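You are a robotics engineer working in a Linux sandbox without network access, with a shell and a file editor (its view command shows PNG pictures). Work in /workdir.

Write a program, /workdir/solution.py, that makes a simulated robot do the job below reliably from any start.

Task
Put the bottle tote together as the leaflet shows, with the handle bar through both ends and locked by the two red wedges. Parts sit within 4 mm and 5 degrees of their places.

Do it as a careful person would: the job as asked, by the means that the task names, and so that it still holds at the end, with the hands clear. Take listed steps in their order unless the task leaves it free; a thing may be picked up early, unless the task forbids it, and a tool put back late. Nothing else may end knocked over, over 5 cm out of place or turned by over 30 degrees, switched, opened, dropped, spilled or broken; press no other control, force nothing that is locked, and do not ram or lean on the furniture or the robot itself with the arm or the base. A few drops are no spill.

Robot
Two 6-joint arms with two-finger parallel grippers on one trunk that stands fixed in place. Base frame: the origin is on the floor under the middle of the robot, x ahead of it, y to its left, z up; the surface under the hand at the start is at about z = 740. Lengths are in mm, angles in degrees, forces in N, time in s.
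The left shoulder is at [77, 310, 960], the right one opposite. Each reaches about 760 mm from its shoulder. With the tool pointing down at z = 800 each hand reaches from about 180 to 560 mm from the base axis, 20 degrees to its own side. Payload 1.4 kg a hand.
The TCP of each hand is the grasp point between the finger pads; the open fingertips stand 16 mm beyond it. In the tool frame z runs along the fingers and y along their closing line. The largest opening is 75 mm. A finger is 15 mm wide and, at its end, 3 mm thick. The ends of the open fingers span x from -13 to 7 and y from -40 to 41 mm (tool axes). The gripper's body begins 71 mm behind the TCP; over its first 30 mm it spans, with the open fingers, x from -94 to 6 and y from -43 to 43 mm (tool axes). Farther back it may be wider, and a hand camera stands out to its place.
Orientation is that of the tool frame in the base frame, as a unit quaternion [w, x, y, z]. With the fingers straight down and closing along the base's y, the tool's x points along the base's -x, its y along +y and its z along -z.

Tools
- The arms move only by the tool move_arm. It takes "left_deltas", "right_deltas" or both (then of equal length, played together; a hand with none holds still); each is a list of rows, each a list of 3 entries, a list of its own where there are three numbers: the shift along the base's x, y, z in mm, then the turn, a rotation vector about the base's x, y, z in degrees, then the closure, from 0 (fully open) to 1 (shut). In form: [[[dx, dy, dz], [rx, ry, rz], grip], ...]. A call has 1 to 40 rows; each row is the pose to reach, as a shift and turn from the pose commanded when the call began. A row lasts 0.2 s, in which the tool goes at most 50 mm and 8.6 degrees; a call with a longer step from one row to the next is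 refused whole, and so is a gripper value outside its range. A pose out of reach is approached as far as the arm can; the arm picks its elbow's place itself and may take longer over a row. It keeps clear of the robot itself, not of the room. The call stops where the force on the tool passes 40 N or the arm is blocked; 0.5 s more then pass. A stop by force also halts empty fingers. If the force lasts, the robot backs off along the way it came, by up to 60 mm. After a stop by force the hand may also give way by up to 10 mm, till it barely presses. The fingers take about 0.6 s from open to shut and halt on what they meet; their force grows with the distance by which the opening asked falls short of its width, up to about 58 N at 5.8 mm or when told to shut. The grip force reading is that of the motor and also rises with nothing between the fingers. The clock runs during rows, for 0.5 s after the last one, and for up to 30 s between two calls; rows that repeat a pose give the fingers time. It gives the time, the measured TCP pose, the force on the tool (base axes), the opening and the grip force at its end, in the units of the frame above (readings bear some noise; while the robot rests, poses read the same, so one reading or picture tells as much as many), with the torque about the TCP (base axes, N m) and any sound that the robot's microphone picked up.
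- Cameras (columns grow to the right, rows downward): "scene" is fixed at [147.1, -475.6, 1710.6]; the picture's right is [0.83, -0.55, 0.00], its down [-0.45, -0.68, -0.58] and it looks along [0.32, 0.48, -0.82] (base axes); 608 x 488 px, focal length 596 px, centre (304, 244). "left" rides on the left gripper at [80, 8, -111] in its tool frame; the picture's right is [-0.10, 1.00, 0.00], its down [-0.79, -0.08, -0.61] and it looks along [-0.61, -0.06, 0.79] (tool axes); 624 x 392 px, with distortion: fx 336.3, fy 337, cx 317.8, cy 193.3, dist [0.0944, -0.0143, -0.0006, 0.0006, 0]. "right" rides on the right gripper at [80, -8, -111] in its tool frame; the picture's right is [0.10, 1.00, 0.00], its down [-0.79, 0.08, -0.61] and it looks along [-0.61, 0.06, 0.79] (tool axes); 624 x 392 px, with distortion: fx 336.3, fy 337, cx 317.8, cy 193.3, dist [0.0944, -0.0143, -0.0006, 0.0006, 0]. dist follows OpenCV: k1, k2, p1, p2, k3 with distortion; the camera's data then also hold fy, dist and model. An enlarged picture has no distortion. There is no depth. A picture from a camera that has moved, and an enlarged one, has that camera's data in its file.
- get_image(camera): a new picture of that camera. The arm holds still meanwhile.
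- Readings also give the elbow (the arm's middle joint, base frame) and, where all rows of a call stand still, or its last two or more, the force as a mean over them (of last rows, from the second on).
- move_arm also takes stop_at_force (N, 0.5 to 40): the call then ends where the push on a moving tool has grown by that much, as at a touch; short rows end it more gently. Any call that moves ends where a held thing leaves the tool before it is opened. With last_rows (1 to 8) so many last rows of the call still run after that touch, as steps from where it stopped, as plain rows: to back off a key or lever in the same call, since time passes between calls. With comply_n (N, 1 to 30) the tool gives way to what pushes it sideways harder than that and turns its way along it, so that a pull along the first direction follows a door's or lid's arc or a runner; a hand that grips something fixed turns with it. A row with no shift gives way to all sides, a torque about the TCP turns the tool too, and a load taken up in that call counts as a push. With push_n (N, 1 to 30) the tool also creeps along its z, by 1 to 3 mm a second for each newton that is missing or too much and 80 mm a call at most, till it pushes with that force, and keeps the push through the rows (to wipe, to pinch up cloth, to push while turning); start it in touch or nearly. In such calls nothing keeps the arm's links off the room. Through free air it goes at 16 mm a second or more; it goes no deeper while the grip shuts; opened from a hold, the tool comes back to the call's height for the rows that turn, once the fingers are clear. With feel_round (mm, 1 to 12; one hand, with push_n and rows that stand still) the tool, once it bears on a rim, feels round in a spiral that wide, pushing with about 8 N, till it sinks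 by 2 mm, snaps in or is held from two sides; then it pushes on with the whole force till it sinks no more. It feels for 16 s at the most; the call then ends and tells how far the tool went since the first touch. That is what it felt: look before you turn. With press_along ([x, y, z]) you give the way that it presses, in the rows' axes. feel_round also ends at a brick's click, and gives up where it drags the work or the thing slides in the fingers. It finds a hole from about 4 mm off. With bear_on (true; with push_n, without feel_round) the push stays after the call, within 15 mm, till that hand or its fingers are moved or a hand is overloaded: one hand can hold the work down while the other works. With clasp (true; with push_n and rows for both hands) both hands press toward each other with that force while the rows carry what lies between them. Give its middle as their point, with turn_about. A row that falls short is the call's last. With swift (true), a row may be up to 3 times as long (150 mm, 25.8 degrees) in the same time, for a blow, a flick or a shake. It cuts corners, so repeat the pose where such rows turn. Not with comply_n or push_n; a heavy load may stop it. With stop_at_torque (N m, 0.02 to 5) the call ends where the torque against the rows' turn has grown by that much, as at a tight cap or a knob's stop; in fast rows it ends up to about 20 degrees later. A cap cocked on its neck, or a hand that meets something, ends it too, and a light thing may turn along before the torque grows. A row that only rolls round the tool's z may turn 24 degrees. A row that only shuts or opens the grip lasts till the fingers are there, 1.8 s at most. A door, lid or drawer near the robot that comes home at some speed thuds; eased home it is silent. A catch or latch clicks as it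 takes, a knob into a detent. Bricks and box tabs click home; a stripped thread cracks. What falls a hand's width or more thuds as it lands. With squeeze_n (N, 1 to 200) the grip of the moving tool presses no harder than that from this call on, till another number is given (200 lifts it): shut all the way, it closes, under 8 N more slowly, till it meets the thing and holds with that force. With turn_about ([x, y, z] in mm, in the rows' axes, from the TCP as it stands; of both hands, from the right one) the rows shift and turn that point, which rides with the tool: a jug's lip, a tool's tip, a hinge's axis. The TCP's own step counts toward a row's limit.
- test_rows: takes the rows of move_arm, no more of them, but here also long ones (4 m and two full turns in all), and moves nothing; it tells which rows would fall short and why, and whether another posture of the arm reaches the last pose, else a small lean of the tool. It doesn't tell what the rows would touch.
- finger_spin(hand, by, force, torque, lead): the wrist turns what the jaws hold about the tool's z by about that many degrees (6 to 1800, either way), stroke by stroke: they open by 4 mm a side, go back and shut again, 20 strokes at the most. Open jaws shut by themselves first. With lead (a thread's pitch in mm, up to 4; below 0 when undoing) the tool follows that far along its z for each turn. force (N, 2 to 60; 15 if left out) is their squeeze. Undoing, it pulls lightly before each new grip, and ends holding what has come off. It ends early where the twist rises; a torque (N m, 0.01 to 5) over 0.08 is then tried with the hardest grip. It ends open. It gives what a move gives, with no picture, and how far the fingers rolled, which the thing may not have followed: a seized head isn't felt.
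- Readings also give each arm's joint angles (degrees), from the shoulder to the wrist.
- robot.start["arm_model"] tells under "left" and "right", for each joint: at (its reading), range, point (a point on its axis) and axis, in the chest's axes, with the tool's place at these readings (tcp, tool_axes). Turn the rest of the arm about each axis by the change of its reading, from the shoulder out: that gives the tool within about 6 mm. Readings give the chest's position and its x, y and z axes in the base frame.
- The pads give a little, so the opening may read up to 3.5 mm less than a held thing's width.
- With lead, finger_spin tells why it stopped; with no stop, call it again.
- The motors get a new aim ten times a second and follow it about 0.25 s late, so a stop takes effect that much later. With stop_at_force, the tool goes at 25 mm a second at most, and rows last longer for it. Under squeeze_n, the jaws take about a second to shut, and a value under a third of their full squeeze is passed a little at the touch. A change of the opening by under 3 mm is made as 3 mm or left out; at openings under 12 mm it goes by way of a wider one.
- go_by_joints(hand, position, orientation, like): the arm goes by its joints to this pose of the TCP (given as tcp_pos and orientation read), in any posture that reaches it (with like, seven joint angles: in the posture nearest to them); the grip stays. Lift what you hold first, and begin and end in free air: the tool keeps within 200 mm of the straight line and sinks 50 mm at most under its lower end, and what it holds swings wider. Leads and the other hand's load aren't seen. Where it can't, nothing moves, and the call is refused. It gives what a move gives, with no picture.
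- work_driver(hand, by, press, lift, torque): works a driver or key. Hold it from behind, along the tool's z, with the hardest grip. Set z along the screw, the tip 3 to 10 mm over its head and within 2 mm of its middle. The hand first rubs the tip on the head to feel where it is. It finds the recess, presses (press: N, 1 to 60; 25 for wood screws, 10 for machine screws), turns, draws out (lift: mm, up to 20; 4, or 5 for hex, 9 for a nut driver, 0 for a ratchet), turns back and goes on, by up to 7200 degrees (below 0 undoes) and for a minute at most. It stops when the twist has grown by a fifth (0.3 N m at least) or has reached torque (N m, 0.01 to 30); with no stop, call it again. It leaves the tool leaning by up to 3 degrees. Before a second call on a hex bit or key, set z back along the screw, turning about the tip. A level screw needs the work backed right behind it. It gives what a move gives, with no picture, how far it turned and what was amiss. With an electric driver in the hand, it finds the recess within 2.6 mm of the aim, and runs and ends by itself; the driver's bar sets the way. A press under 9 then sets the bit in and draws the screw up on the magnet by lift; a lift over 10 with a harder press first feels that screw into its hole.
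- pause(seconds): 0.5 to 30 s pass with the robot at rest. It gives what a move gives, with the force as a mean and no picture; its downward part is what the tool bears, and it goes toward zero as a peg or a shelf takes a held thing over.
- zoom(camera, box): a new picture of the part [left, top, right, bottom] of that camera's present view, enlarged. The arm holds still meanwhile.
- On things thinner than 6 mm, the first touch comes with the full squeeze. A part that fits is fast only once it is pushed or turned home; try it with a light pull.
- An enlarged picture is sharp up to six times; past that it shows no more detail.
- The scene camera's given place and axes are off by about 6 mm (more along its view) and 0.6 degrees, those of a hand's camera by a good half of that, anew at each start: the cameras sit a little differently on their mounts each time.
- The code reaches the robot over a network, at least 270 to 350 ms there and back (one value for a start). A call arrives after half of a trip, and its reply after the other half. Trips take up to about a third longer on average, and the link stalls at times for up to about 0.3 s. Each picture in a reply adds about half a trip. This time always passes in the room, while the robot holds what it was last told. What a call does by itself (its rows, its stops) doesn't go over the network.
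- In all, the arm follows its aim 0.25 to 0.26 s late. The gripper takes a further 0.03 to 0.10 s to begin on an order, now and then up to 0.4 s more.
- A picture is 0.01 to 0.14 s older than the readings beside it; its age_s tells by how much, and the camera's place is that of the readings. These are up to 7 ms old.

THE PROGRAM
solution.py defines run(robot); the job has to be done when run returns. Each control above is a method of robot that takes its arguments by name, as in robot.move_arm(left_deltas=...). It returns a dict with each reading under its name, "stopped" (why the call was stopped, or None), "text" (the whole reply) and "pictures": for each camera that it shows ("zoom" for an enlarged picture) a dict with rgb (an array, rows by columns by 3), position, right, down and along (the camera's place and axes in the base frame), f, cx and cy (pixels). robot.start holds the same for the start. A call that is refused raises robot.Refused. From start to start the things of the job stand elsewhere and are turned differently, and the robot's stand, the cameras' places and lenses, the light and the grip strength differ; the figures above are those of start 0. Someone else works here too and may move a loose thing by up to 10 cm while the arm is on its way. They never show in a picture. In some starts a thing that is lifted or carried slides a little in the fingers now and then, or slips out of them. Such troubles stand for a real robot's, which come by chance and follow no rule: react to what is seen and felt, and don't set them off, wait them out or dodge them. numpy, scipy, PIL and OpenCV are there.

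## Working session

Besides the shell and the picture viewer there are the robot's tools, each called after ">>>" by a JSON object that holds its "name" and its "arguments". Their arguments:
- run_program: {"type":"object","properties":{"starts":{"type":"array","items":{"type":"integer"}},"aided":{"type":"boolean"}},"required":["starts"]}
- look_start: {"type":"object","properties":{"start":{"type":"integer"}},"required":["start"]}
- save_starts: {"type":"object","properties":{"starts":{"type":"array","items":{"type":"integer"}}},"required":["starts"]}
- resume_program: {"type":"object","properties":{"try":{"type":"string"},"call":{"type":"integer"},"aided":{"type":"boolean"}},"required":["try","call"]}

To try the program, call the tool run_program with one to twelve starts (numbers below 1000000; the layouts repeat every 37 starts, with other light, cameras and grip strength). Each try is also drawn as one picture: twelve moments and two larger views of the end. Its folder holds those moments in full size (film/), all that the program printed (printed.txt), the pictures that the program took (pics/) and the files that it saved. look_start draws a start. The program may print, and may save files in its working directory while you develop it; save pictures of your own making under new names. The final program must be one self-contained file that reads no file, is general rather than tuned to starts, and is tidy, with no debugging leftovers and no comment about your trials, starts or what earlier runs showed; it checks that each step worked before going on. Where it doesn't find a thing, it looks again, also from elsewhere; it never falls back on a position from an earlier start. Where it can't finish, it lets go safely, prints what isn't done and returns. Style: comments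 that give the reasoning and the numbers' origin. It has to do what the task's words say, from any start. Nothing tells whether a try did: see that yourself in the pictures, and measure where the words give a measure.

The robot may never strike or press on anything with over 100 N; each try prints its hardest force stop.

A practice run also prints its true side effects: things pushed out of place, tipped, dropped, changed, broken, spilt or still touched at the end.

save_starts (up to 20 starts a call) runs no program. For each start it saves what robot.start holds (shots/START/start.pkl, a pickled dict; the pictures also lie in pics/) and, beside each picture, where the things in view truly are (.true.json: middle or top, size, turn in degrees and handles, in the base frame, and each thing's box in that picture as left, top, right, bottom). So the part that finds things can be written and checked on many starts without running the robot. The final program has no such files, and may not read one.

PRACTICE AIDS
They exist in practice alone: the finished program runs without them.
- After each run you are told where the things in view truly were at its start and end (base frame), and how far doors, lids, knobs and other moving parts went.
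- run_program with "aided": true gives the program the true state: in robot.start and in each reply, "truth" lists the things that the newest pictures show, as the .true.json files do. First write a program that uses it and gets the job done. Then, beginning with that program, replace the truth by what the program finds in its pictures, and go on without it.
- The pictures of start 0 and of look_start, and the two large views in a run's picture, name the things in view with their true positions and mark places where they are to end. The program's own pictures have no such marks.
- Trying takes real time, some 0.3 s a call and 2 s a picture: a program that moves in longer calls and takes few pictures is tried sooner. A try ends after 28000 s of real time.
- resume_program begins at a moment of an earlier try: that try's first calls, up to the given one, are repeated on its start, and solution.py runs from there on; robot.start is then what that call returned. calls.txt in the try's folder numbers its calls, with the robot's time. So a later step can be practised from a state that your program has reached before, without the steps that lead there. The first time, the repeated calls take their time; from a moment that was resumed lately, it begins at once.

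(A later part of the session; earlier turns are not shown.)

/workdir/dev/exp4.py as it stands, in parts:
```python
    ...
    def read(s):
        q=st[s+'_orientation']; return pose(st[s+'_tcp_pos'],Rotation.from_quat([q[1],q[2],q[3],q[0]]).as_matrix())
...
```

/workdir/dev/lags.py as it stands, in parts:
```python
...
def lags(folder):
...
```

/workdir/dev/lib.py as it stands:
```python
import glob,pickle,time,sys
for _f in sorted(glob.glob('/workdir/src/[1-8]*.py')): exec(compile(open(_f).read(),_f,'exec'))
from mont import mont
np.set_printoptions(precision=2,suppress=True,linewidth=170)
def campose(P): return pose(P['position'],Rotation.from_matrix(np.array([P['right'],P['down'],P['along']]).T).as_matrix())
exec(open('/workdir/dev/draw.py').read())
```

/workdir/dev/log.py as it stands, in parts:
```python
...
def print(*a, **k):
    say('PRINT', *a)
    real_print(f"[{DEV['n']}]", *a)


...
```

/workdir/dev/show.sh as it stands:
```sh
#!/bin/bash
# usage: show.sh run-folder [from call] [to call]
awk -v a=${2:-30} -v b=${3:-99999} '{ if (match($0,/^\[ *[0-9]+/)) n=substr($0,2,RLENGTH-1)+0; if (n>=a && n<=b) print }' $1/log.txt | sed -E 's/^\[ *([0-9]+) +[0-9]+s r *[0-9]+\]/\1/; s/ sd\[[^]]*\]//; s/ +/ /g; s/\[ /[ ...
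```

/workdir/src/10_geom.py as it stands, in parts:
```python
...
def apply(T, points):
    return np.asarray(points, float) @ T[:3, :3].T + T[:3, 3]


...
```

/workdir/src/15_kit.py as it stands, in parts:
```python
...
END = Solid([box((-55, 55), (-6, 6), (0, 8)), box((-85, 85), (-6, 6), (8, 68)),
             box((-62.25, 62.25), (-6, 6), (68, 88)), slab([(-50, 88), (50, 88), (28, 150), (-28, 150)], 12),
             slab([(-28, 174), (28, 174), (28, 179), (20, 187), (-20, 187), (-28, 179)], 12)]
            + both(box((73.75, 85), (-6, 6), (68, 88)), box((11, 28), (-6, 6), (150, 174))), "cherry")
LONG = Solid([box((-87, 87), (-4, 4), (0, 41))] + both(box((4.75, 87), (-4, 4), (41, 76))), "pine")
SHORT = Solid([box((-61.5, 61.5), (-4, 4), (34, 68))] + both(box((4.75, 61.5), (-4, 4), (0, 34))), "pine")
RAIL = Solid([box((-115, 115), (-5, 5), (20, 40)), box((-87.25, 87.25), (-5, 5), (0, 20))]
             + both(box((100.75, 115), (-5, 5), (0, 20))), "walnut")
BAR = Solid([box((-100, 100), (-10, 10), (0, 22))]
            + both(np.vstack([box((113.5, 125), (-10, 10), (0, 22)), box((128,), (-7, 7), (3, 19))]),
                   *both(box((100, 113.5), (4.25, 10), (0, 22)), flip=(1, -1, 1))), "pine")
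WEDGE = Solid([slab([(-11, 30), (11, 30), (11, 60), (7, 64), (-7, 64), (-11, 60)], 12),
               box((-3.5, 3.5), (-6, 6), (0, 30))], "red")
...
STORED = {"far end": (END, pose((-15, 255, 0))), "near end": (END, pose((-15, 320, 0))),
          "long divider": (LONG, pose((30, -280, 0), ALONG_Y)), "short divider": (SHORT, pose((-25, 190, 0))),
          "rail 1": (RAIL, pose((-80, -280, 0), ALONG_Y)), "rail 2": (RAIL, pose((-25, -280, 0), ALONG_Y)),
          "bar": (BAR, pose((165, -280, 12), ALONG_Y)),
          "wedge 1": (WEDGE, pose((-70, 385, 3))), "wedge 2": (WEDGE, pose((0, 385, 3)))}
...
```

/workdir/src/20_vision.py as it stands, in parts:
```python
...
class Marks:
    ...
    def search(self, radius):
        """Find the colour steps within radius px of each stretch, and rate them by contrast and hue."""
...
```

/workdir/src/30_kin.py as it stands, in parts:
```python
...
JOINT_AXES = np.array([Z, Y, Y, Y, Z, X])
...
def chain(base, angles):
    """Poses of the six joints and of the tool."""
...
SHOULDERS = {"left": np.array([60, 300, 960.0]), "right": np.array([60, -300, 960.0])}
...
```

View /workdir/runs/014_start0/film.png

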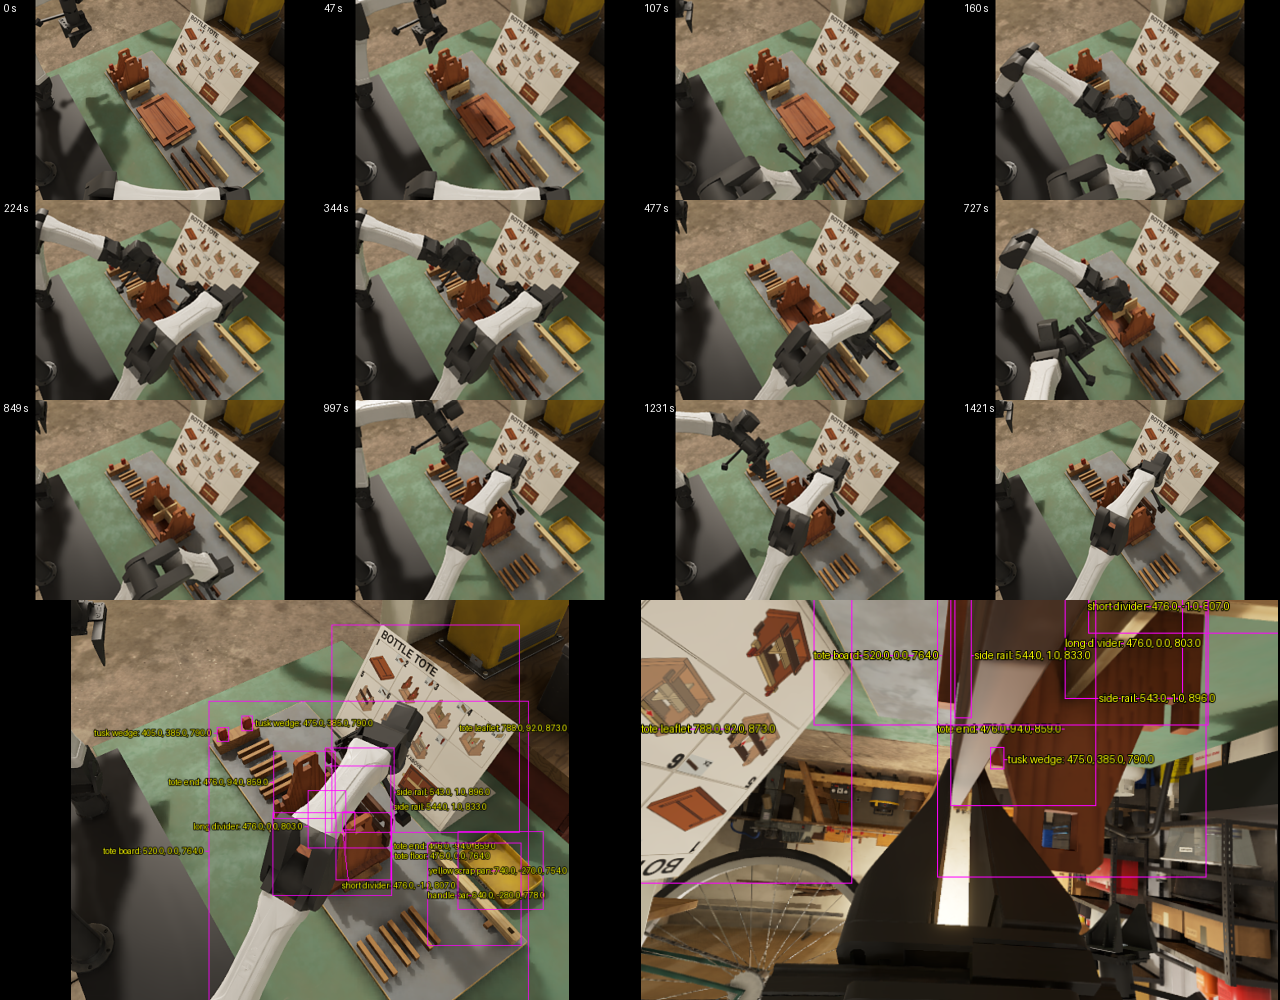

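```bash
cd /workdir && dev/show.sh runs/014_start0 140 620 | grep -v 'advance' | python3 -c "
import sys,re
prev=''
for l in sys.stdin:
    l=l.rstrip()
    if ' look ' in l: prev=l; continue
    if ' left ' in l and 'astray' in l:
        m=re.search(r'\| (\D+\d?) (\d+/\S+) c\S+ (.*)',prev)
        print(l.split(' lag')[0], m.group(2), m.group(3).replace('truetilt','tt'))
    else:
        if prev: print(prev)
        print(l)
    prev=''
" | awk 'NR>22' | cut -c1-200
```

```text
247 left 9.0 astray 1.3 177/0.77 [0.9 94.3 112.1] yaw 0.3 up [-0.2 -0.3] ERR [-0.1 0.3 0.1] yaw 0.3 tt 0
251 left 11.8 astray 1.6 177/0.76 [-0.9 94.3 114.7] yaw 0.1 up [0.4 -0.4] ERR [0.1 0.3 -0.3] yaw 0.1 tt 1
258 left 9.1 astray 1.9 179/0.79 [0.9 93.3 111.5] yaw -0.2 up [-0.7 0.2] ERR [-0.1 0.3 0.5] yaw -0.2 tt 1
262 left 12.1 astray 0.6 178/0.77 [-0.7 93.9 115.5] yaw -0.0 up [-0.1 -0. ] ERR [-0.7 0.9 0.5] yaw -0.0 tt 0
268 left 9.6 astray 2.6 178/0.77 [1.7 92.4 112.2] yaw -0.1 up [-0.6 0.3] ERR [-0.3 0.4 0.2] yaw -0.1 tt 1
272 left 11.7 astray 0.2 179/0.78 [0. 93.9 115.2] yaw 0.0 up [0. -0.1] ERR [0. 0.9 0.2] yaw 0.0 tt 0
276 left 8.7 astray 2.1 174/0.76 [1.3 93.4 111.4] yaw -0.0 up [-0.5 0.2] ERR [-0.7 0.4 0.4] yaw -0.0 tt 0
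280 left 12.4 astray 0.6 182/0.79 [0.6 93.8 115.7] yaw 0.0 up [-0.1 -0. ] ERR [-0.4 0.8 0.7] yaw 0.0 tt 0
287 left 5.8 astray 0.4 169/0.78 [-0.4 94.3 109.2] yaw 0.1 up [-0.1 0.2] ERR [-0.4 0.3 0.2] yaw 0.1 tt 0
291 left 0.6 astray 0.6 160/0.78 [0.5 93.9 103.9] yaw 0.1 up [-0.1 0.2] ERR [-0.5 -0.1 -0.1] yaw 0.1 tt 0
297 look l:26/0.93 r:110/0.75 s:150/0.78 | near end 159/0.77 c1.00 [0.5 93.7 103.8] yaw 0.1 up [-0.1 0.1] ERR [-0.5 -0.3 -0.2] yaw 0.1 truetilt 0
297 long divider TAKE right long divider cost 2.8 act 0.0 at [43. 0. 81.] z [0.0, 0.0, -1.0] x [1. -0. 0.] open 30 back 60.0
302 look r:399/0.91 s:178/0.89 | long divider 97/0.93 c1.00 [30.3 -280.1 37.8] yaw -89.9 up [-0.3 -0.1] ERR [0.3 -0.1 -0.2] yaw 0.1 truetilt 0
306 gripped 7.3 of 8.0 lag [0.4 -0.2 -1.7 0.1 0.2 -0.1]
307 long divider PUT right long divider cost 3.4 act 0.5 at [43. -0. 81.] z [0.0, 0.0, -1.0] x [1. -0. 0.] open 24 back 60.0
309 watcher [-274. 232.4 218.9]
314 left 85.0 astray 1.9 108/0.77 [-107.1 -1.2 131.5] yaw -129.8 up [-8.2 0.6] ERR [-0.1 0.8 0.5] yaw 0.2 tt 8
317 left 35.0 astray 2.3 54/0.92 [-9.7 -0.5 82.4] yaw -130.0 up [-8.7 0.4] ERR [0.3 0.5 0.4] yaw 0.0 tt 8
321 left 12.6 astray 1.2 35/0.76 [-2.4 0.9 60.4] yaw -90.1 up [-3.4 -0. ] ERR [-0.4 0.9 0.4] yaw -0.1 tt 3
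327 left 1.0 astray 0.9 27/0.79 [-1.7 -0.4 48.9] yaw -89.7 up [-3.4 -0. ] ERR [0.3 0.6 -0.1] yaw 0.3 tt 3
336 look r:187/0.78 l:176/0.83 s:104/0.87 | long divider 43/0.55 c0.81 [-0.3 -0.6 48.9] yaw -89.6 up [-2. 0.] ERR [-0.3 0.4 0.9] yaw 0.4 truetilt 0
336 short divider TAKE left short divider cost 1.9 act 0.0 at [-28. 0. 58.] z [0.64, 0.0, -0.77] x [-0.8 0. -0.6] open 30 back 60.0
340 look l:180/0.82 s:151/0.69 | short divider 52/0.85 c0.78 [-25. 189.8 34.3] yaw 0.1 up [0.4 0. ] ERR [0. -0.2 0.3] yaw 0.1 truetilt 0
345 gripped 7.3 of 8.0 lag [1.7 -0. 0.6 0. -0.2 -0. ]
346 short divider PUT left short divider cost 2.0 act 0.0 at [-28. -0. 58.] z [0.64, 0.0, -0.77] x [-0.8 -0. -0.6] open 24 back 60.0
348 watcher [-278.8 -234.7 247.1]
353 left 88.2 astray 3.3 145/0.85 [-1.3 1.4 140. ] yaw 0.6 up [-0.2 -0.5] ERR [-0.3 0.4 1. ] yaw 0.6 tt 1
358 left 74.5 astray 1.9 128/0.83 [-1.9 -1.3 126.5] yaw 0.1 up [0. -0.1] ERR [0.1 -0.3 0.5] yaw 0.1 tt 0
366 left 63.8 astray 2.2 130/0.89 [0.4 -2.5 115.3] yaw -0.5 up [0.5 0.2] ERR [-0.6 0.5 1.3] yaw 0.5 tt 0
371 left 39.6 astray 1.1 106/0.81 [-0.1 -1.3 91.2] yaw -0.5 up [0.4 0.4] ERR [-1.1 -0.3 1.2] yaw 0.5 tt 0
377 left 35.1 astray 2.9 104/0.87 [3.3 -1.7 86.5] yaw 0.0 up [-0.5 0.3] ERR [-0.7 -0.7 1.5] yaw 0.0 tt 1
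382 left 34.8 astray 1.8 106/0.85 [1.7 -0.1 86.5] yaw 0.0 up [0.3 0.1] ERR [-0.3 -0.1 1.5] yaw 0.0 tt 1
389 left 32.7 astray 0.3 112/0.88 [-0.6 -0.6 84.4] yaw 0.1 up [-0.3 0.2] ERR [-0.6 0.4 0.4] yaw 0.1 tt 1
394 left 34.3 astray 1.3 114/0.91 [-1.6 0.6 86.2] yaw 0.1 up [-0. -0.1] ERR [-0.6 -0.4 0.2] yaw 0.1 tt 1
401 left 35.7 astray 1.5 119/0.90 [0.7 -1.6 87.1] yaw 0.0 up [-0.5 0.3] ERR [-0.3 0.4 0.1] yaw 0.0 tt 1
406 left 38.1 astray 1.0 111/0.89 [-1. -0.1 89.8] yaw 0.0 up [0.2 -0.3] ERR [-0. -0.1 0.8] yaw 0.0 tt 1
412 left 36.0 astray 1.7 121/0.90 [1. -1.8 87.4] yaw -0.1 up [-0.5 0.5] ERR [-0. 0.2 0.4] yaw -0.1 tt 1
417 left 39.1 astray 0.2 111/0.88 [-0.2 -0.6 90.8] yaw -0.1 up [-0.2 0. ] ERR [-0.2 0.4 0.8] yaw -0.1 tt 1
422 left 37.5 astray 1.6 116/0.89 [1.4 -2. 88.8] yaw -0.1 up [-0.6 0.6] ERR [-0.6 0. 0.8] yaw -0.1 tt 1
427 left 40.7 astray 0.2 114/0.88 [0.1 -0.6 92.6] yaw -0.1 up [-0. 0.1] ERR [-0.9 0.4 0.6] yaw -0.1 tt 1
432 left 37.3 astray 1.2 117/0.90 [1.5 -1.7 88.8] yaw -0.0 up [-0.4 0.5] ERR [-0.5 0.3 0.8] yaw -0.0 tt 1
437 left 41.8 astray 1.0 118/0.88 [1.2 -1.1 93.6] yaw 0.1 up [0.2 -0. ] ERR [-0.8 -0.1 0.6] yaw 0.1 tt 0
444 left 34.5 astray 1.1 119/0.92 [1.5 -1.1 86. ] yaw 0.1 up [-0.4 0.5] ERR [-0.5 -0.1 1. ] yaw 0.1 tt 1
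449 left 35.8 astray 1.2 110/0.89 [-0.3 0.7 87.6] yaw 0.0 up [0.1 -0.1] ERR [-0.3 -0.3 0.6] yaw 0.0 tt 1
457 left 36.2 astray 1.8 111/0.89 [2.3 -1.8 87.5] yaw -0.0 up [-0.6 0.3] ERR [-0.7 0.2 0.5] yaw -0.0 tt 1
462 left 37.5 astray 1.2 110/0.89 [-0. 0.4 89.2] yaw -0.0 up [0.3 -0.3] ERR [-0. 0.4 1.2] yaw -0.0 tt 1
469 left 34.7 astray 1.3 116/0.90 [0.7 -0.8 85.9] yaw -0.2 up [-0.7 0.4] ERR [-0.3 0.2 0.9] yaw -0.2 tt 1
474 left 38.7 astray 0.7 110/0.88 [-0.4 -0.4 90.6] yaw -0.2 up [-0.1 -0.2] ERR [-0.4 0.6 0.6] yaw -0.2 tt 1
482 left 35.6 astray 3.0 118/0.90 [0.5 -3.7 87.5] yaw -0.2 up [-0.1 0.1] ERR [-0.5 0.3 0.5] yaw -0.2 tt 1
487 left 35.6 astray 2.5 114/0.88 [0.2 -3.1 87.5] yaw -0.2 up [-0.1 0. ] ERR [-0.8 -0.1 0.5] yaw -0.2 tt 1
495 left 34.5 astray 0.7 107/0.86 [0.6 -0.2 86.2] yaw -0.0 up [-0.3 0.2] ERR [-0.4 -0.2 1.2] yaw -0.0 tt 1
500 left 37.0 astray 1.8 109/0.90 [-0.5 1.2 88.5] yaw 0.0 up [0.4 -0.3] ERR [-0.5 0.2 0.5] yaw 0.0 tt 0
508 left 34.8 astray 3.6 110/0.92 [3.4 -1.1 86.2] yaw 0.1 up [-0.6 0.1] ERR [-0.6 -0.1 1.2] yaw 0.1 tt 1
513 left 34.5 astray 1.0 109/0.88 [0.4 0. 86.3] yaw 0.1 up [-0.1 -0.5] ERR [-0.6 0. 0.3] yaw 0.1 tt 1
521 left 35.6 astray 2.7 120/0.90 [0.7 -2.4 87.2] yaw -0.4 up [-0.4 0.4] ERR [-0.3 0.6 0.2] yaw -0.4 tt 1
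522 PRINT the short divider doesn't go in
522 short divider PUT left short divider cost 2.0 act 0.0 at [-27. 0. 58.] z [0.64, -0.01, -0.77] x [-0.8 0. -0.6] open 24 back 60.0
525 watcher [-280.1 -234.8 246.8]
530 left 83.8 astray 2.4 133/0.86 [-1.8 0.5 135. ] yaw 0.1 up [0.7 -0.4] ERR [-0.8 0.5 1. ] yaw 0.1 tt 0
535 left 74.9 astray 1.5 128/0.85 [-1.1 -0.1 126.6] yaw 0.1 up [0.3 -0. ] ERR [-0.1 -0.1 1.6] yaw 0.1 tt 0
543 left 64.5 astray 0.7 125/0.88 [0.8 -0.6 116.1] yaw -0.1 up [-0.4 -0.2] ERR [-0.2 0.4 1.1] yaw -0.1 tt 1
548 left 42.9 astray 1.0 125/0.90 [0.7 -0.4 94.3] yaw -0.2 up [-0.5 0.3] ERR [-0.3 0.6 0.3] yaw -0.2 tt 1
554 left 27.7 astray 1.0 132/0.94 [0.2 0.1 79.7] yaw -0.3 up [0. -0.2] ERR [-0.8 0.1 0.7] yaw -0.3 tt 0
559 left 0.8 astray 0.8 124/0.93 [1.1 -0.3 52.7] yaw 0.1 up [0.1 -0.5] ERR [0.1 0.7 0.7] yaw 0.1 tt 0
566 look l:232/0.74 r:132/0.87 s:158/0.93 | short divider 156/0.89 c0.93 [0.8 -0.6 52.6] yaw -0.1 up [0.1 -0.5] ERR [-0.2 0.4 0.6] yaw -0.1 truetilt 0
566 rail TAKE right rail 1 cost 2.5 act 0.0 at [-15. 0. 44.] z [-0.64, -0.0, -0.77] x [0.8 0. -0.6] open 32 back 60.0
569 look r:75/0.41 | rail 1 27/0.90 c0.99 [-82.3 -280.5 19.8] yaw -89.9 up [-0.9 -0.6] ERR [-2.3 -0.5 -0.2] yaw 0.1 truetilt 0
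574 gripped 8.9 of 10.0 lag [0. 0.7 -1.1 0.3 0.1 -0.1]
575 rail PUT right rail 1 cost 5.6 act 3.0 at [-15. 0. 44.] z [-0.64, -0.0, -0.77] x [0.8 -0. -0.6] open 26 back 45.0
577 watcher [-216.1 103.5 351.3]
580 left 58.5 astray 1.3 102/0.89 [69.1 -1.4 135.1] yaw -90.2 up [-6.7 0.6] ERR [1.1 -0.4 0.1] yaw -0.2 tt 5
583 left 39.9 astray 3.9 85/0.96 [65.8 -3.2 115.6] yaw -90.6 up [-4. 1.1] ERR [1.8 -3.2 -0.4] yaw -0.6 tt 2
587 left 32.5 astray 1.2 80/0.87 [68.4 -0.9 110.3] yaw -90.5 up [-4.8 -0.1] ERR [1.4 -1.9 -0.7] yaw -0.5 tt 3
590 left 23.0 astray 1.4 77/0.90 [68.5 -0.5 100.7] yaw -90.4 up [-4.6 -0.1] ERR [1.5 -1.5 -0.3] yaw -0.4 tt 3
596 left 19.7 astray 1.1 76/0.89 [69.7 -1.4 97.7] yaw -90.8 up [-5.3 0.1] ERR [1.7 -0.4 -0.3] yaw 0.2 tt 4
599 left 28.0 astray 1.8 81/0.91 [70.2 -1.3 105.9] yaw -90.9 up [-5.5 0.1] ERR [1.2 -0.3 -0.1] yaw 0.1 tt 4
605 left 15.2 astray 1.7 80/0.93 [70.3 -1. 92.9] yaw -90.3 up [-5.2 -0.1] ERR [1.3 -1. -1.1] yaw 0.7 tt 4
608 left 7.3 astray 2.3 75/0.88 [70.5 -1. 84.9] yaw -90.2 up [-5.3 -0.2] ERR [1.5 -1. -1.1] yaw -0.2 tt 4
614 look r:37/0.36 l:196/0.93 s:19/0.68 | rail 1 79/0.82 c0.73 [70.3 -0. 76.8] yaw -90.0 up [-1.8 -0.2] ERR [2.3 1. -1.2] yaw 0.0 truetilt 0
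614 PRINT the rail isn't home
614 rail TAKE right rail 2 cost 2.6 act 0.0 at [-15. 0. 44.] z [-0.64, -0.0, -0.77] x [0.8 0. -0.6] open 32 back 60.0
```

```bash
cd /workdir && python3 dev/lags.py runs/014_start0 left | awk '$1>=92 && $1<=200' | cut -c1-150; cat dev/exp4.py | head -50
```

```text
 93 l n 4 op  12 lagq [-0.07 -0.7  -0.49 -0.65  0.44 -0.19] lastdir [ 0.1 -0.7 -1.2  1.7 -0.3  0.2] lag [ 3.7 -1.8 10.7] F [ 0  0 -2]
 97 l n 4 op  12 lagq [ 0.02 -1.04 -0.38 -0.8   0.2  -0.11] lastdir [ 0.  -0.3 -0.   0.1 -0.   0.1] lag [ 3.8 -1.7 12.8] F [-1  0 -2]
 98 l n 4 op  12 lagq [-0.07 -0.7  -0.38 -0.73  0.46 -0.1 ] lastdir [ 0.1 -0.3 -0.   0.1 -0.1  0. ] lag [ 3.5 -1.5 10.2] F [1 0 0]
 99 l n 3 op  12 lagq [-0.1  -0.61 -0.4  -0.65  0.55 -0.09] lastdir [-0.   0.1  0.   0.1  0.1  0. ] lag [ 3.3 -1.4  9.4] F [ 0  0 -2]
100 l n 7 op  12 lagq [ 0.06 -0.19 -0.08 -1.39  0.04  0.01] lastdir [-0.   0.4  1.1 -1.4  0.  -0. ] lag [ 4.4 -2.1  5.5] F [2 0 0]
104 l n 4 op  12 lagq [-0.02 -0.5  -0.69 -0.72  0.27  0.02] lastdir [-0.1 -0.3 -1.7  2.2  0.2 -0.1] lag [ 4.6 -2.3 10.5] F [-1  0 -2]
108 l n 3 op  12 lagq [ 0.02 -0.37 -0.73 -0.76  0.31 -0.03] lastdir [ 0.1  0.1 -0.3  0.1 -0.2  0. ] lag [ 5.1 -2.1  9.9] F [ 0  1 -2]
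109 l n 3 op  12 lagq [ 0.02 -0.18 -0.92 -0.59  0.36 -0.07] lastdir [ 0.   0.1 -0.1 -0.  -0.  -0. ] lag [ 5.4 -2.1  9.3] F [ 0  0 -2]
110 l n 7 op  12 lagq [-0.05  0.19 -0.14 -1.29  0.5  -0.1 ] lastdir [ 0.   0.3  1.  -1.4 -0.   0. ] lag [ 4.4 -1.8  3. ] F [0 0 1]
114 l n 4 op  12 lagq [-0.01 -0.44 -0.99 -0.37  0.27 -0.13] lastdir [ 0.1 -0.7 -1.7  2.3 -0.2  0.1] lag [ 4.8 -2.4 11.2] F [ 0  0 -2]
118 l n 3 op  12 lagq [ 0.03 -0.47 -0.72 -0.78  0.33 -0.07] lastdir [ 0.  -0.   0.2 -0.4  0.1  0. ] lag [ 5.2 -2.1 10.7] F [-1  0 -2]
119 l n 3 op  12 lagq [ 0.03 -0.53 -0.57 -0.99  0.35 -0.06] lastdir [ 0.  -0.1  0.1 -0.2  0.   0. ] lag [ 5.2 -1.9 10.7] F [ 0  0 -2]
120 l n 6 op  12 lagq [ 0.01 -0.28  0.14 -1.5   0.24 -0.13] lastdir [ 0.   0.4  1.2 -1.6 -0.   0. ] lag [ 3.9 -1.7  5.2] F [1 0 0]
124 l n 4 op  12 lagq [ 0.04 -0.72 -0.65 -0.95  0.35 -0.17] lastdir [-0.  -0.5 -1.8  2.4  0.1 -0.2] lag [ 5.4 -2.1 12.6] F [ 0  0 -1]
128 l n 3 op  12 lagq [ 0.05 -0.73 -0.46 -0.95  0.27 -0.21] lastdir [-0.1 -0.1  0.2 -0.3  0.   0. ] lag [ 4.6 -1.8 11.4] F [ 1  0 -2]
129 l n 3 op  12 lagq [ 0.06 -0.84 -0.28 -1.01  0.17 -0.14] lastdir [ 0.  -0.1  0.1 -0.  -0.  -0.1] lag [ 4.1 -1.6 11.1] F [ 1  0 -1]
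130 l n 3 op  12 lagq [ 0.08 -0.77 -0.3  -1.03  0.09 -0.12] lastdir [ 0.  -0.1  0.2 -0.  -0.1  0. ] lag [ 4.2 -1.8 10.7] F [ 0  0 -1]
131 l n 7 op  12 lagq [-0.01 -0.28 -0.09 -1.48  0.23 -0.15] lastdir [-0.   0.3  1.  -1.4  0.  -0. ] lag [ 4.6 -2.4  6.7] F [ 0  0 -1]
135 l n 4 op  12 lagq [ 0.05 -0.83 -0.2  -1.19  0.12 -0.06] lastdir [ 0.1 -0.5 -1.3  1.8 -0.1  0. ] lag [ 4.2 -1.9 10.9] F [ 0  0 -2]
139 l n 6 op  12 lagq [ 0.01 -0.26  0.12 -1.42  0.18 -0.23] lastdir [-0.   0.4  1.1 -1.4  0.  -0. ] lag [ 3.6 -1.8  4.9] F [ 0 -1  1]
143 l n 4 op  12 lagq [ 0.06 -0.78 -0.86 -0.53  0.01 -0.34] lastdir [ 0.1 -0.6 -1.8  2.4 -0.2  0. ] lag [ 4.7 -2.6 13.2] F [ 0  0 -2]
147 l n 3 op  12 lagq [ 0.06 -0.74 -0.61 -0.7   0.06 -0.36] lastdir [-0.1 -0.1  0.2 -0.1  0.  -0. ] lag [ 4.3 -2.3 11.7] F [-1  0 -2]
148 l n 7 op  12 lagq [ 0.06 -0.29 -0.08 -1.24 -0.08 -0.33] lastdir [-0.   0.3  1.  -1.4  0.  -0. ] lag [ 3.8 -2.4  5.9] F [-1  0  0]
152 l n 4 op  12 lagq [ 0.05 -0.6  -0.8  -0.35  0.11 -0.42] lastdir [ 0.1 -0.3 -2.2  2.6  0.  -0. ] lag [ 4.1 -2.1 11.2] F [ 0  0 -2]
156 l n 4 op  12 lagq [ 0.04 -0.38 -0.77 -0.29  0.15 -0.43] lastdir [-0.1  0.1  0.2 -0.1  0.  -0. ] lag [ 3.8 -1.9  9.1] F [ 0  0 -1]
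157 l n 4 op  12 lagq [ 0.04 -0.29 -0.33 -1.09  0.21 -0.18] lastdir [-0.   0.2 -0.   0.1  0.  -0. ] lag [ 4.5 -2.   7.3] F [ 1 -1 -1]
158 l n 4 op  12 lagq [ 0.06 -0.34 -0.1  -1.22  0.2  -0.06] lastdir [-0.   0.1  0.2 -0.4  0.1  0.1] lag [ 4.1 -1.4  6.5] F [ 0  0 -2]
159 l n 7 op  12 lagq [-0.02  0.36 -0.11 -1.39  0.27 -0.25] lastdir [ 0.   0.4  1.1 -1.5 -0.   0. ] lag [ 4.4 -2.3  1.5] F [-1  1  2]
163 l n 4 op  12 lagq [-0.   -0.36 -0.82 -0.64  0.29 -0.23] lastdir [ 0.1 -0.7 -1.5  2.  -0.1  0.1] lag [ 5.1 -2.5 10.1] F [-1  0 -2]
167 l n 3 op  12 lagq [ 0.   -0.23 -0.59 -0.8   0.3  -0.2 ] lastdir [-0.1  0.2 -0.5  0.2  0.1 -0.1] lag [ 4.6 -2.2  8. ] F [ 0  0 -2]
168 l n 3 op  12 lagq [-0.05 -0.15 -0.61 -0.77  0.36 -0.23] lastdir [-0.   0.1 -0.   0.   0.  -0. ] lag [ 4.5 -2.4  7.5] F [ 0  0 -1]
169 l n 3 op  12 lagq [-0.09 -0.08 -0.62 -0.75  0.4  -0.25] lastdir [-0.   0.1 -0.   0.   0.  -0. ] lag [ 4.4 -2.5  6.9] F [0 0 0]
170 l n 7 op  12 lagq [ 0.03  0.19  0.24 -1.71  0.3  -0.2 ] lastdir [-0.   0.4  1.  -1.4  0.  -0. ] lag [ 4.2 -1.6  1.4] F [-2 -1  4]
174 l n 4 op  12 lagq [-0.02 -0.46 -0.95 -0.34  0.31 -0.17] lastdir [ 0.  -0.7 -1.5  2.1  0.  -0. ] lag [ 4.7 -2.3 11.1] F [ 0  1 -2]
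178 l n 4 op  12 lagq [-0.02 -0.62 -0.71 -0.75  0.4  -0.04] lastdir [-0.1 -0.2 -0.1  0.1  0.1 -0.1] lag [ 4.9 -2.1 11.8] F [-1  0 -1]
179 l n 3 op  12 lagq [-0.03 -0.78 -0.54 -1.03  0.4   0.15] lastdir [ 0.  -0.2  0.1 -0.1  0.   0.1] lag [ 5.  -2.1 12.6] F [ 1  0 -2]
180 l n 3 op  12 lagq [-0.03 -0.74 -0.31 -0.98  0.36  0.02] lastdir [-0.  -0.2  0.1 -0.2  0.   0.2] lag [ 4.  -1.6 10.6] F [ 0  0 -1]
181 l n 7 op  12 lagq [-0.02 -0.2   0.01 -1.39  0.48 -0.15] lastdir [-0.   0.4  1.1 -1.5  0.  -0. ] lag [ 4.1 -1.4  5.3] F [-1 -1  1]
185 l n 4 op  12 lagq [ 0.18 -0.65 -0.76 -0.76 -0.06  0.17] lastdir [ 0.2 -0.5 -1.8  2.2 -0.4  0.2] lag [ 5.4 -1.8 12.1] F [-1  0 -2]
189 l n 3 op  12 lagq [ 0.23 -0.74 -0.44 -1.07 -0.06  0.17] lastdir [ 0.2 -0.1  0.3 -0.3 -0.1  0.1] lag [ 5.2 -1.2 11.4] F [ 1  0 -2]
190 l n 3 op  12 lagq [ 0.25 -0.77 -0.31 -1.22 -0.16  0.28] lastdir [ 0.1 -0.   0.1 -0.1 -0.1  0. ] lag [ 5.2 -1.2 11.1] F [-1  0 -1]
191 l n 3 op  12 lagq [ 0.28 -0.79 -0.25 -1.22 -0.29  0.31] lastdir [ 0.  -0.   0.1 -0.2 -0.1  0.1] lag [ 4.9 -1.2 10.8] F [ 0 -1 -1]
192 l n 7 op  12 lagq [ 0.14 -0.38  0.2  -1.33 -0.09  0.14] lastdir [ 0.   0.3  1.  -1.3 -0.   0. ] lag [ 3.3 -1.   4.9] F [-1  0 -2]
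196 l n 4 op  12 lagq [ 0.04 -0.55 -0.68 -0.72  0.17 -0.11] lastdir [-0.1 -0.3 -2.2  2.6  0.1 -0.2] lag [ 4.7 -2.1 10.8] F [ 0  0 -2]
200 l n 3 op  12 lagq [ 0.09 -0.25 -0.72 -0.96  0.14  0.04] lastdir [ 0.1  0.3 -0.1 -0.2 -0.   0.1] lag [ 5.7 -2.3  9.4] F [ 0 -1  0]
import pickle
DOWN=np.diag([-1.,1,-1])
def run(robot):
    st=dict(robot.start); log=[]
    BASE={'left':np.array([60,300,960.]),'right':np.array([60,-300,960.])}
    def read(s):
        q=st[s+'_orientation']; return pose(st[s+'_tcp_pos'],Rotation.from_quat([q[1],q[2],q[3],q[0]]).as_matrix())
    cmd={s:read(s) for s in BASE}
    def note(tag,r):
        st.update(r); log.append((tag,dict(cmd),{s:read(s) for s in BASE},{k:v for k,v in r.items() if k not in('pictures','truth')}))
    def send(paths,tag,**kw):
        for s,P in paths.items():
            kw[s+'_deltas']=[[list(x[:3]),list(x[3:]),0] for x in (step_between(cmd[s],p) for p in P)]; cmd[s]=P[-1]
        r=robot.move_arm(**kw); note(tag,r)
        if r['stopped'] or 'reach' in r['text']: print(r['text'][:300])
    def go(Q,n,tag):
        send({s:[chain(BASE[s],angles_for(BASE[s],cmd[s])*(1-k/n)+Q[s]*k/n)[-1] for k in range(1,n+1)] for s in Q},tag)
    def step(d,n,tag,**kw): send({s:[shifted(cmd[s],np.array(d,float)*k/n) for k in range(1,n+1)] for s in BASE},tag,**kw)
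    goal={'left':pose((450,150,985),pose(turn=(0,-10,0))[:3,:3]@DOWN),'right':pose((480,-200,900),pose(turn=(0,0,80))[:3,:3]@DOWN)}
    go({s:angles_for(BASE[s],goal[s]) for s in BASE},25,'big')
    note('pause',robot.pause(seconds=2))
    for k in range(5): step((0,0,0),1,'zero1')
    for k in range(3): step((0,0,0),8,'zero8')
    for k in range(10): step((.1,0,0),1,'x.1')
    for k in range(12): step((0,.3,0),1,'y.3')
    for k in range(12): step((0,0,-.3),1,'z-.3')
    for k in range(10): step((0,0,-2),1,'z-2')
    for k in range(5):
        step((0,0,10),2,'up'); step((0,0,-10),2,'down')
    for k in range(5):
        step((0,0,10),2,'up'); step((0,0,-10),12,'down slow')
    for k in range(4):
        step((0,0,10),2,'up'); step((0,0,-10),4,'down force',stop_at_force=10)
    pickle.dump(log,open('log.pkl','wb'))
```

```bash
cd /workdir && cat > dev/lagfit.py <<'E'
from lags import *
from scipy.optimize import least_squares
import re
def volume(s): return len(s.filling)/3000*np.prod(s.size)
def dataset(folder):
    L=lags(folder); states={int(f[-7:-4]):pickle.load(open(f,'rb')) for f in glob.glob(folder+'/state_*.pkl')}
    txt=open(folder+'/log.txt').read().split('\n') if glob.glob(folder+'/log.txt') else []
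    log=pickle.load(open(folder+'/log.pkl','rb'))
    out=[]; last={}
    for o in L:
        load=None
        if o['op']<22:
            ks=[k for k in states if k>=o['k']-1 and any(v[1]==o['side'] for v in states[k]['parts'].values())]
            kk=[k for k in states if k<o['k']+1 and any(v[1]==o['side'] for v in states[k]['parts'].values())]
            if kk:
                st=states[max(kk)]; name=[n for n,v in st['parts'].items() if v[1]==o['side']][0]
                load=(STORED[name][0],st['parts'][name][0])
        o['load']=load
        q=o['q']; P=chain(SHOULDERS[o['side']],q); tau=np.zeros(6)
        if load:
            com=apply(P[-1]@load[1],load[0].filling.mean(0))
            tau=np.array([np.cross(com-P[j][:3,3],Z)@(P[j][:3,:3]@JOINT_AXES[j]) for j in range(6)])*volume(load[0])/1e6*0.6*9.81/1000
        o['tau']=tau; o['t']=log[o['k']][2]['clock']
        o['prev']=last.get(o['side']); last[o['side']]=o
        out.append(o)
    return out
if __name__=='__main__':
    D=dataset('runs/014_start0')
    for s in (END,LONG,SHORT,RAIL,BAR,WEDGE): print(round(volume(s)/1000),end=' ')
    print()
    # free moves: unloaded, or loaded and going up / small
    use=[]
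    for o in D:
        p=o['prev']
        if p is None or (p['load'] is None)!=(o['load'] is None) or abs(p['op']-o['op'])>3 and len(o['path'])<8: continue
        a=chain(SHOULDERS[o['side']],o['path'][0])[-1]; dz=o['aim'][2,3]-a[2,3]
        if o['load'] and -14<dz<-3 : continue
        use.append(o)
    print(len(D),len(use))
    def pred(o,j,w,tc,comp,g):
        p=o['prev']; h=p['path'][-1,j]-p['q'][j]-comp*p['tau'][j]
        h*=np.exp(-(o['t']-p['t']-0.2*len(o['path']))/tc*0)
        for d in np.diff(o['path'][:,j]):
            if abs(d)>1e-3:
                h=w*np.sign(d)+(h-w*np.sign(d))*np.exp(-abs(d)/g)
            h*=np.exp(-0.2/tc)
        return h+comp*o['tau'][j]
    for j in range(6):
        y=np.array([o['path'][-1,j]-o['q'][j] for o in use])
        f=lambda x: np.array([pred(o,j,*x) for o in use])-y
        r=least_squares(f,[.3,10,1,.3],bounds=([0,.2,-9,.02],[2,1e3,30,5]),loss='soft_l1',f_scale=.1)
        base=np.array([o['prev']['path'][-1,j]-o['prev']['q'][j] for o in use])-y
        small=np.array([len(o['path'])<9 for o in use])
        print(j,r.x,'rms',r.fun.std().round(3),'small',r.fun[small].std().round(3),'big',r.fun[~small].std().round(3),'persist small',base[small].std().round(3),'big',base[~small].std().round(3))
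E
python3 dev/lagfit.py
```

```text
211 87 54 75 95 9 
454 338
0 [ 0.09 26.75 -2.04  0.21] rms 0.058 small 0.052 big 0.081 persist small 0.068 big 0.161
1 [0.34 5.62 0.88 0.41] rms 0.211 small 0.201 big 0.245 persist small 0.33 big 0.531
2 [ 0.18 46.37  1.06  0.54] rms 0.433 small 0.449 big 0.335 persist small 0.625 big 0.591
3 [ 0.16 14.89  4.95  0.48] rms 0.359 small 0.37 big 0.295 persist small 0.551 big 0.506
4 [   0.21 1000.      5.52    0.25] rms 0.134 small 0.13 big 0.15 persist small 0.162 big 0.388
5 [ 0.13 70.56  5.39  0.18] rms 0.15 small 0.133 big 0.212 persist small 0.171 big 0.324
```

```bash
cd /workdir && sed -i "s/        if o\['load'\] and -14<dz<-3 : continue/        if o['load'] and -34<dz<-3 or o['k']>572: continue/" dev/lagfit.py && python3 dev/lagfit.py; python3 dev/lags.py runs/014_start0 right | awk '$1>=572 && $1<=680' | cut -c1-150
```

```text
211 87 54 75 95 9 
454 175
0 [   0.09 1000.     25.01    0.22] rms 0.068 small 0.059 big 0.088 persist small 0.079 big 0.173
1 [ 0.29 23.05  0.82  0.33] rms 0.165 small 0.13 big 0.245 persist small 0.321 big 0.523
2 [   0.2  1000.      1.16    0.5 ] rms 0.275 small 0.258 big 0.322 persist small 0.416 big 0.552
3 [   0.2  1000.      4.84    0.34] rms 0.275 small 0.259 big 0.324 persist small 0.485 big 0.52
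4 [   0.17 1000.      5.97    0.22] rms 0.137 small 0.134 big 0.144 persist small 0.171 big 0.403
5 [   0.14 1000.      5.44    0.22] rms 0.148 small 0.108 big 0.234 persist small 0.145 big 0.369
572 r n 3 op  32 lagq [ 0.08  0.42  0.02 -0.15  0.26  0.08] lastdir [ 1.5  1.   1.3 -3.4  0.2  2. ] lag [-0.7  1.2 -2. ] F [0 0 1]
573 r n 2 op  32 lagq [-0.1   0.34 -0.09 -0.08  0.41  0.02] lastdir [ 0.   0.3 -0.   0.   0.1 -0. ] lag [ 0.2  0.5 -1. ] F [ 1 -1  1]
574 r n 3 op   9 lagq [-0.03  0.21 -0.02 -0.11  0.34 -0.05] lastdir [0. 0. 0. 0. 0. 0.] lag [ 0.2  0.7 -0.6] F [0 0 1]
575 r n 6 op   9 lagq [-0.04 -0.48 -0.2   0.15  0.36  0.  ] lastdir [ 0.  -3.9 -2.2  6.1  0.   0. ] lag [1.9 0.5 3.7] F [0 0 0]
576 r n30 op   9 lagq [ 0.09  0.03  0.01 -0.21 -0.11  0.23] lastdir [ 2.8  3.1 -3.4  0.7 -0.7  5.9] lag [ 0.2  0.9 -0.1] F [ 0  0 -1]
581 r n 8 op   9 lagq [-0.06 -0.87  0.39 -0.72  0.32 -0.06] lastdir [ 0.  -0.5  2.5 -2.  -0.   0. ] lag [1.9 1.3 7.3] F [1 0 0]
584 r n 5 op   9 lagq [-0.19 -0.42  0.29 -0.45  0.64 -0.19] lastdir [-0.1 -0.5  0.6 -1.   0.5 -0.1] lag [1.2 0.4 3.6] F [ 0  0 -1]
585 r n 7 op   9 lagq [-0.08 -0.31 -0.45  0.03  0.41 -0.33] lastdir [-0.  -0.3  2.  -1.7  0.  -0. ] lag [1.6 1.1 5.9] F [0 1 0]
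588 r n 6 op   9 lagq [-0.04 -0.46 -0.23 -0.21  0.18  0.04] lastdir [ 0.  -0.1  1.5 -1.4 -0.   0. ] lag [1.9 1.1 6.3] F [1 0 0]
591 r n 3 op   9 lagq [-0.05 -1.05  0.75 -0.9  -0.09  0.18] lastdir [-0.  -0.5  1.  -0.8 -0.3  0.2] lag [2.  0.2 6.9] F [0 1 0]
592 r n 3 op   9 lagq [-0.08 -1.    0.6  -0.66 -0.05 -0.04] lastdir [ 0.  -0.3  0.4 -0.3 -0.2  0.1] lag [ 1.9 -0.1  7. ] F [ 1  1 -1]
593 r n 3 op   9 lagq [-0.04 -0.96  0.39 -0.62 -0.23 -0.16] lastdir [-0.  -0.1  0.1  0.  -0.1 -0.1] lag [2.6 0.1 7.6] F [0 1 0]
594 r n 6 op   9 lagq [-0.09 -0.17  0.17 -0.67  0.09 -0.24] lastdir [-0.   0.   1.5 -1.5  0.  -0. ] lag [2.4 0.4 1.7] F [1 0 0]
597 r n 4 op   9 lagq [-0.1  -0.17 -0.19 -0.07  0.25 -0.41] lastdir [-0.  -0.2 -1.8  2.   0.1 -0.1] lag [1.5 0.3 3. ] F [ 0  0 -1]
600 r n 4 op   9 lagq [-0.06 -0.06 -0.51 -0.04  0.21 -0.13] lastdir [-0.   0.4 -0.1  0.1  0.2 -0.1] lag [2.  0.9 3.8] F [-1 -1 -1]
601 r n 3 op   9 lagq [-0.05  0.19 -0.4  -0.21  0.22 -0.01] lastdir [ 0.   0.3 -0.4  0.2  0.1  0.1] lag [1.8 1.  1. ] F [-1 -1 -1]
602 r n 4 op   9 lagq [-0.04  0.22 -0.37 -0.13  0.25  0.08] lastdir [ 0.   0.3 -0.1 -0.   0.   0.1] lag [1.2 1.  0.4] F [ 0  1 -1]
603 r n 7 op   9 lagq [-0.06  0.08 -0.05 -0.35  0.21  0.28] lastdir [-0.   0.   1.5 -1.5  0.  -0. ] lag [1.  0.7 0.2] F [0 0 0]
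606 r n 7 op   9 lagq [-0.    0.15 -0.09 -0.27  0.12  0.33] lastdir [-0.   0.1  1.2 -1.3  0.  -0. ] lag [ 0.6  0.8 -0.5] F [0 0 0]
609 r n 2 op   9 lagq [ 0.01 -0.15 -0.2   0.35 -0.05  0.09] lastdir [ 0.  -0.2  0.1  0.3 -0.1 -0.3] lag [-0.3 -0.1  2.1] F [0 1 0]
610 r n 2 op  26 lagq [ 0.03 -0.01 -0.48  0.48 -0.05  0.1 ] lastdir [0. 0. 0. 0. 0. 0.] lag [0.  0.2 2.2] F [1 0 0]
611 r n 7 op  26 lagq [-0.14 -0.49 -0.18  0.17  0.23 -0.31] lastdir [-1.9 -3.1  0.4  3.9  0.8 -2.1] lag [ 1.1 -0.4  5.6] F [1 0 0]
616 r n30 op  32 lagq [-0.18  0.22 -0.04  0.01  0.42  0.07] lastdir [-5.3  1.3  3.9  8.9  5.4  1.6] lag [-0.  -0.  -0.8] F [0 0 1]
618 r n 3 op  32 lagq [ 0.04 -0.56  0.5  -0.46  0.35 -0.07] lastdir [ 0.5 -0.9  2.9 -3.1  0.2  0.5] lag [0.4 1.2 2. ] F [ 1 -1 -1]
619 r n 6 op  32 lagq [ 0.06  0.25 -0.4   0.26  0.31  0.08] lastdir [ 3.1  1.1  4.2 -8.2  0.6  4. ] lag [0.9 1.2 0.3] F [ 0 -1  0]
620 r n 3 op  32 lagq [ 0.17  0.35  0.06 -0.39  0.41  0.31] lastdir [ 1.2  1.1  0.7 -2.5  0.2  1.6] lag [-0.   2.3 -2. ] F [0 0 0]
621 r n 2 op  32 lagq [ 0.09  0.44  0.16 -0.3   0.54  0.32] lastdir [ 0.1  0.2  0.1 -0.2  0.1  0.2] lag [-1.2  2.2 -2.7] F [0 0 1]
622 r n 3 op   9 lagq [ 0.14  0.11  0.34 -0.47  0.26  0.15] lastdir [0. 0. 0. 0. 0. 0.] lag [-0.7  1.7 -1.6] F [ 1 -1  2]
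623 r n 6 op   9 lagq [ 0.14 -0.6  -0.   -0.26  0.52  0.24] lastdir [-0.  -3.3 -2.2  5.5 -0.  -0. ] lag [2.3 2.1 4.4] F [ 0  0 -1]
624 r n25 op   9 lagq [ 0.09  0.61 -1.17  0.35  0.04 -0.1 ] lastdir [ 3.7  2.6 -3.2  1.8 -2.1  2.6] lag [1.3 1.9 0.4] F [0 0 0]
629 r n 8 op   9 lagq [-0.14 -0.33 -0.05 -0.26  0.36  0.1 ] lastdir [ 0.  -0.4  2.2 -1.8 -0.   0. ] lag [1.4 0.4 4.1] F [0 0 0]
632 r n 3 op   9 lagq [-0.16 -0.53  0.09 -0.39  0.18  0.22] lastdir [-0.1 -0.3  0.5 -0.8 -0.   0.5] lag [ 1.9 -0.2  5.3] F [2 1 0]
633 r n 3 op   9 lagq [-0.19 -0.63  0.58 -0.87  0.24  0.21] lastdir [-0.  -0.2  0.  -0.1 -0.   0.1] lag [ 2.2 -0.1  4.1] F [ 0 -1 -1]
634 r n 3 op   9 lagq [-0.08 -0.27 -0.73  0.05  0.16 -0.04] lastdir [-0.  -0.1  0.3 -0.3  0.   0. ] lag [2.5 0.8 6.9] F [ 1  0 -2]
635 r n 5 op   9 lagq [-0.06  0.06  0.1  -0.65  0.09 -0.21] lastdir [ 0.  -0.2  2.1 -2.  -0.  -0.2] lag [ 2.2  0.7 -0.1] F [1 1 1]
638 r n 4 op   9 lagq [-0.08 -0.01 -0.01 -0.3   0.15 -0.11] lastdir [-0.  -0.  -2.1  1.8  0.   0.2] lag [1.3 0.2 0.7] F [-1  0 -1]
641 r n 5 op   9 lagq [-0.09 -0.07 -1.05  0.21  0.23 -0.22] lastdir [ 0.   0.1  0.3 -0.  -0.1 -0.1] lag [2.9 1.1 6.7] F [ 1  0 -1]
644 r n 3 op   9 lagq [-0.18  0.15 -0.8   0.22  0.44 -0.47] lastdir [-0.2  0.1 -0.3  0.3  0.3 -0.3] lag [2.1 0.3 3.4] F [-1  0 -1]
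645 r n 3 op   9 lagq [-0.12 -0.38  0.22 -0.56  0.27 -0.05] lastdir [-0.   0.1 -0.1  0.1  0.1 -0.2] lag [1.8 0.4 3.4] F [-3 -2 -1]
646 r n 3 op   9 lagq [-0.09 -0.66  0.94 -1.08  0.22  0.11] lastdir [ 0.  -0.2  0.5 -0.4 -0.   0.2] lag [1.4 0.5 2.7] F [ 0  0 -1]
647 r n 7 op   9 lagq [-0.04  0.08  0.57 -0.87  0.14  0.08] lastdir [-0.  -0.2  1.7 -1.6  0.  -0. ] lag [ 1.   0.5 -2.8] F [1 0 2]
650 r n 4 op   9 lagq [-0.15 -0.14  0.01 -0.46  0.58 -0.09] lastdir [-0.1 -0.1 -1.9  1.8  0.4 -0.2] lag [1.5 0.8 2.4] F [-2 -1  0]
653 r n 3 op   9 lagq [-0.14 -0.42  0.13 -0.67  0.68 -0.12] lastdir [ 0.  -0.1  0.5 -0.4  0.1 -0.1] lag [1.9 1.5 4.8] F [1 0 0]
654 r n 3 op   9 lagq [-0.11 -0.33 -0.19 -0.48  0.48  0.01] lastdir [-0.  -0.1 -0.1 -0.1  0.1 -0. ] lag [2.3 1.5 5.4] F [0 0 0]
655 r n 3 op   9 lagq [-0.02 -0.27 -0.03 -0.46  0.29  0.08] lastdir [ 0.   0.  -0.2  0.1 -0.1  0.1] lag [1.4 1.5 3.7] F [-2  0 -2]
656 r n 7 op   9 lagq [ 0.01 -0.13  0.9  -1.26  0.26  0.08] lastdir [-0.  -0.1  1.8 -1.6  0.  -0. ] lag [ 1.   1.4 -1.9] F [1 1 2]
659 r n 4 op   9 lagq [-0.01 -0.11 -0.52 -0.09  0.1   0.09] lastdir [-0.2  0.  -2.3  2.1  0.6 -0.1] lag [1.8 1.2 4.3] F [-1 -1 -2]
662 r n 7 op   9 lagq [-0.05 -0.    0.6  -0.93  0.27 -0.1 ] lastdir [-0.  -0.1  1.7 -1.6  0.  -0. ] lag [ 1.1  0.8 -1.9] F [2 0 1]
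665 r n 4 op   9 lagq [-0.02  0.07 -0.85  0.3   0.31 -0.07] lastdir [ 0.   0.1 -2.4  2.1  0.3  0.1] lag [1.3 1.3 4.1] F [0 0 0]
668 r n 3 op   9 lagq [-0.05 -0.01 -0.96  0.34  0.43 -0.02] lastdir [-0.1 -0.   0.4 -0.2  0.1 -0.1] lag [1.4 1.5 5.7] F [ 2  0 -1]
669 r n 3 op   9 lagq [-0.07  0.03 -1.19  0.51  0.53 -0.04] lastdir [-0.   0.  -0.2  0.2  0.1 -0. ] lag [1.5 1.6 6.5] F [0 0 0]
670 r n 6 op   9 lagq [-0.03  0.11  0.12 -0.57  0.4  -0.06] lastdir [-0.  -0.1  1.6 -1.5  0.  -0. ] lag [ 1.   1.4 -0.5] F [-1 -1 -1]
673 r n 4 op   9 lagq [-0.04 -0.53  0.89 -1.05  0.44  0.26] lastdir [-0.1  0.1 -2.6  2.3  0.2  0.1] lag [0.5 1.3 1.9] F [-1  0  0]
676 r n 5 op   9 lagq [-0.04 -0.75  0.53 -0.89  0.58  0.16] lastdir [ 0.  -0.3  1.2 -0.8  0.1 -0. ] lag [1.1 1.9 6. ] F [ 0  1 -1]
677 r n 3 op   9 lagq [-0.03 -1.    0.74 -1.13  0.64  0.18] lastdir [ 0.  -0.3  0.2 -0.2  0.1  0. ] lag [1.2 2.4 7.5] F [ 0  0 -1]
678 r n 3 op   9 lagq [-0.07 -0.47 -0.51 -0.06  0.56 -0.27] lastdir [ 0.  -0.3  0.2 -0.2  0.1  0. ] lag [1.8 1.8 8.2] F [ 2  0 -1]
679 r n 6 op   9 lagq [-0.05  0.05  0.08 -0.52  0.51 -0.27] lastdir [-0.  -0.1  1.5 -1.4  0.  -0. ] lag [1.1 1.4 0.3] F [0 0 2]
```

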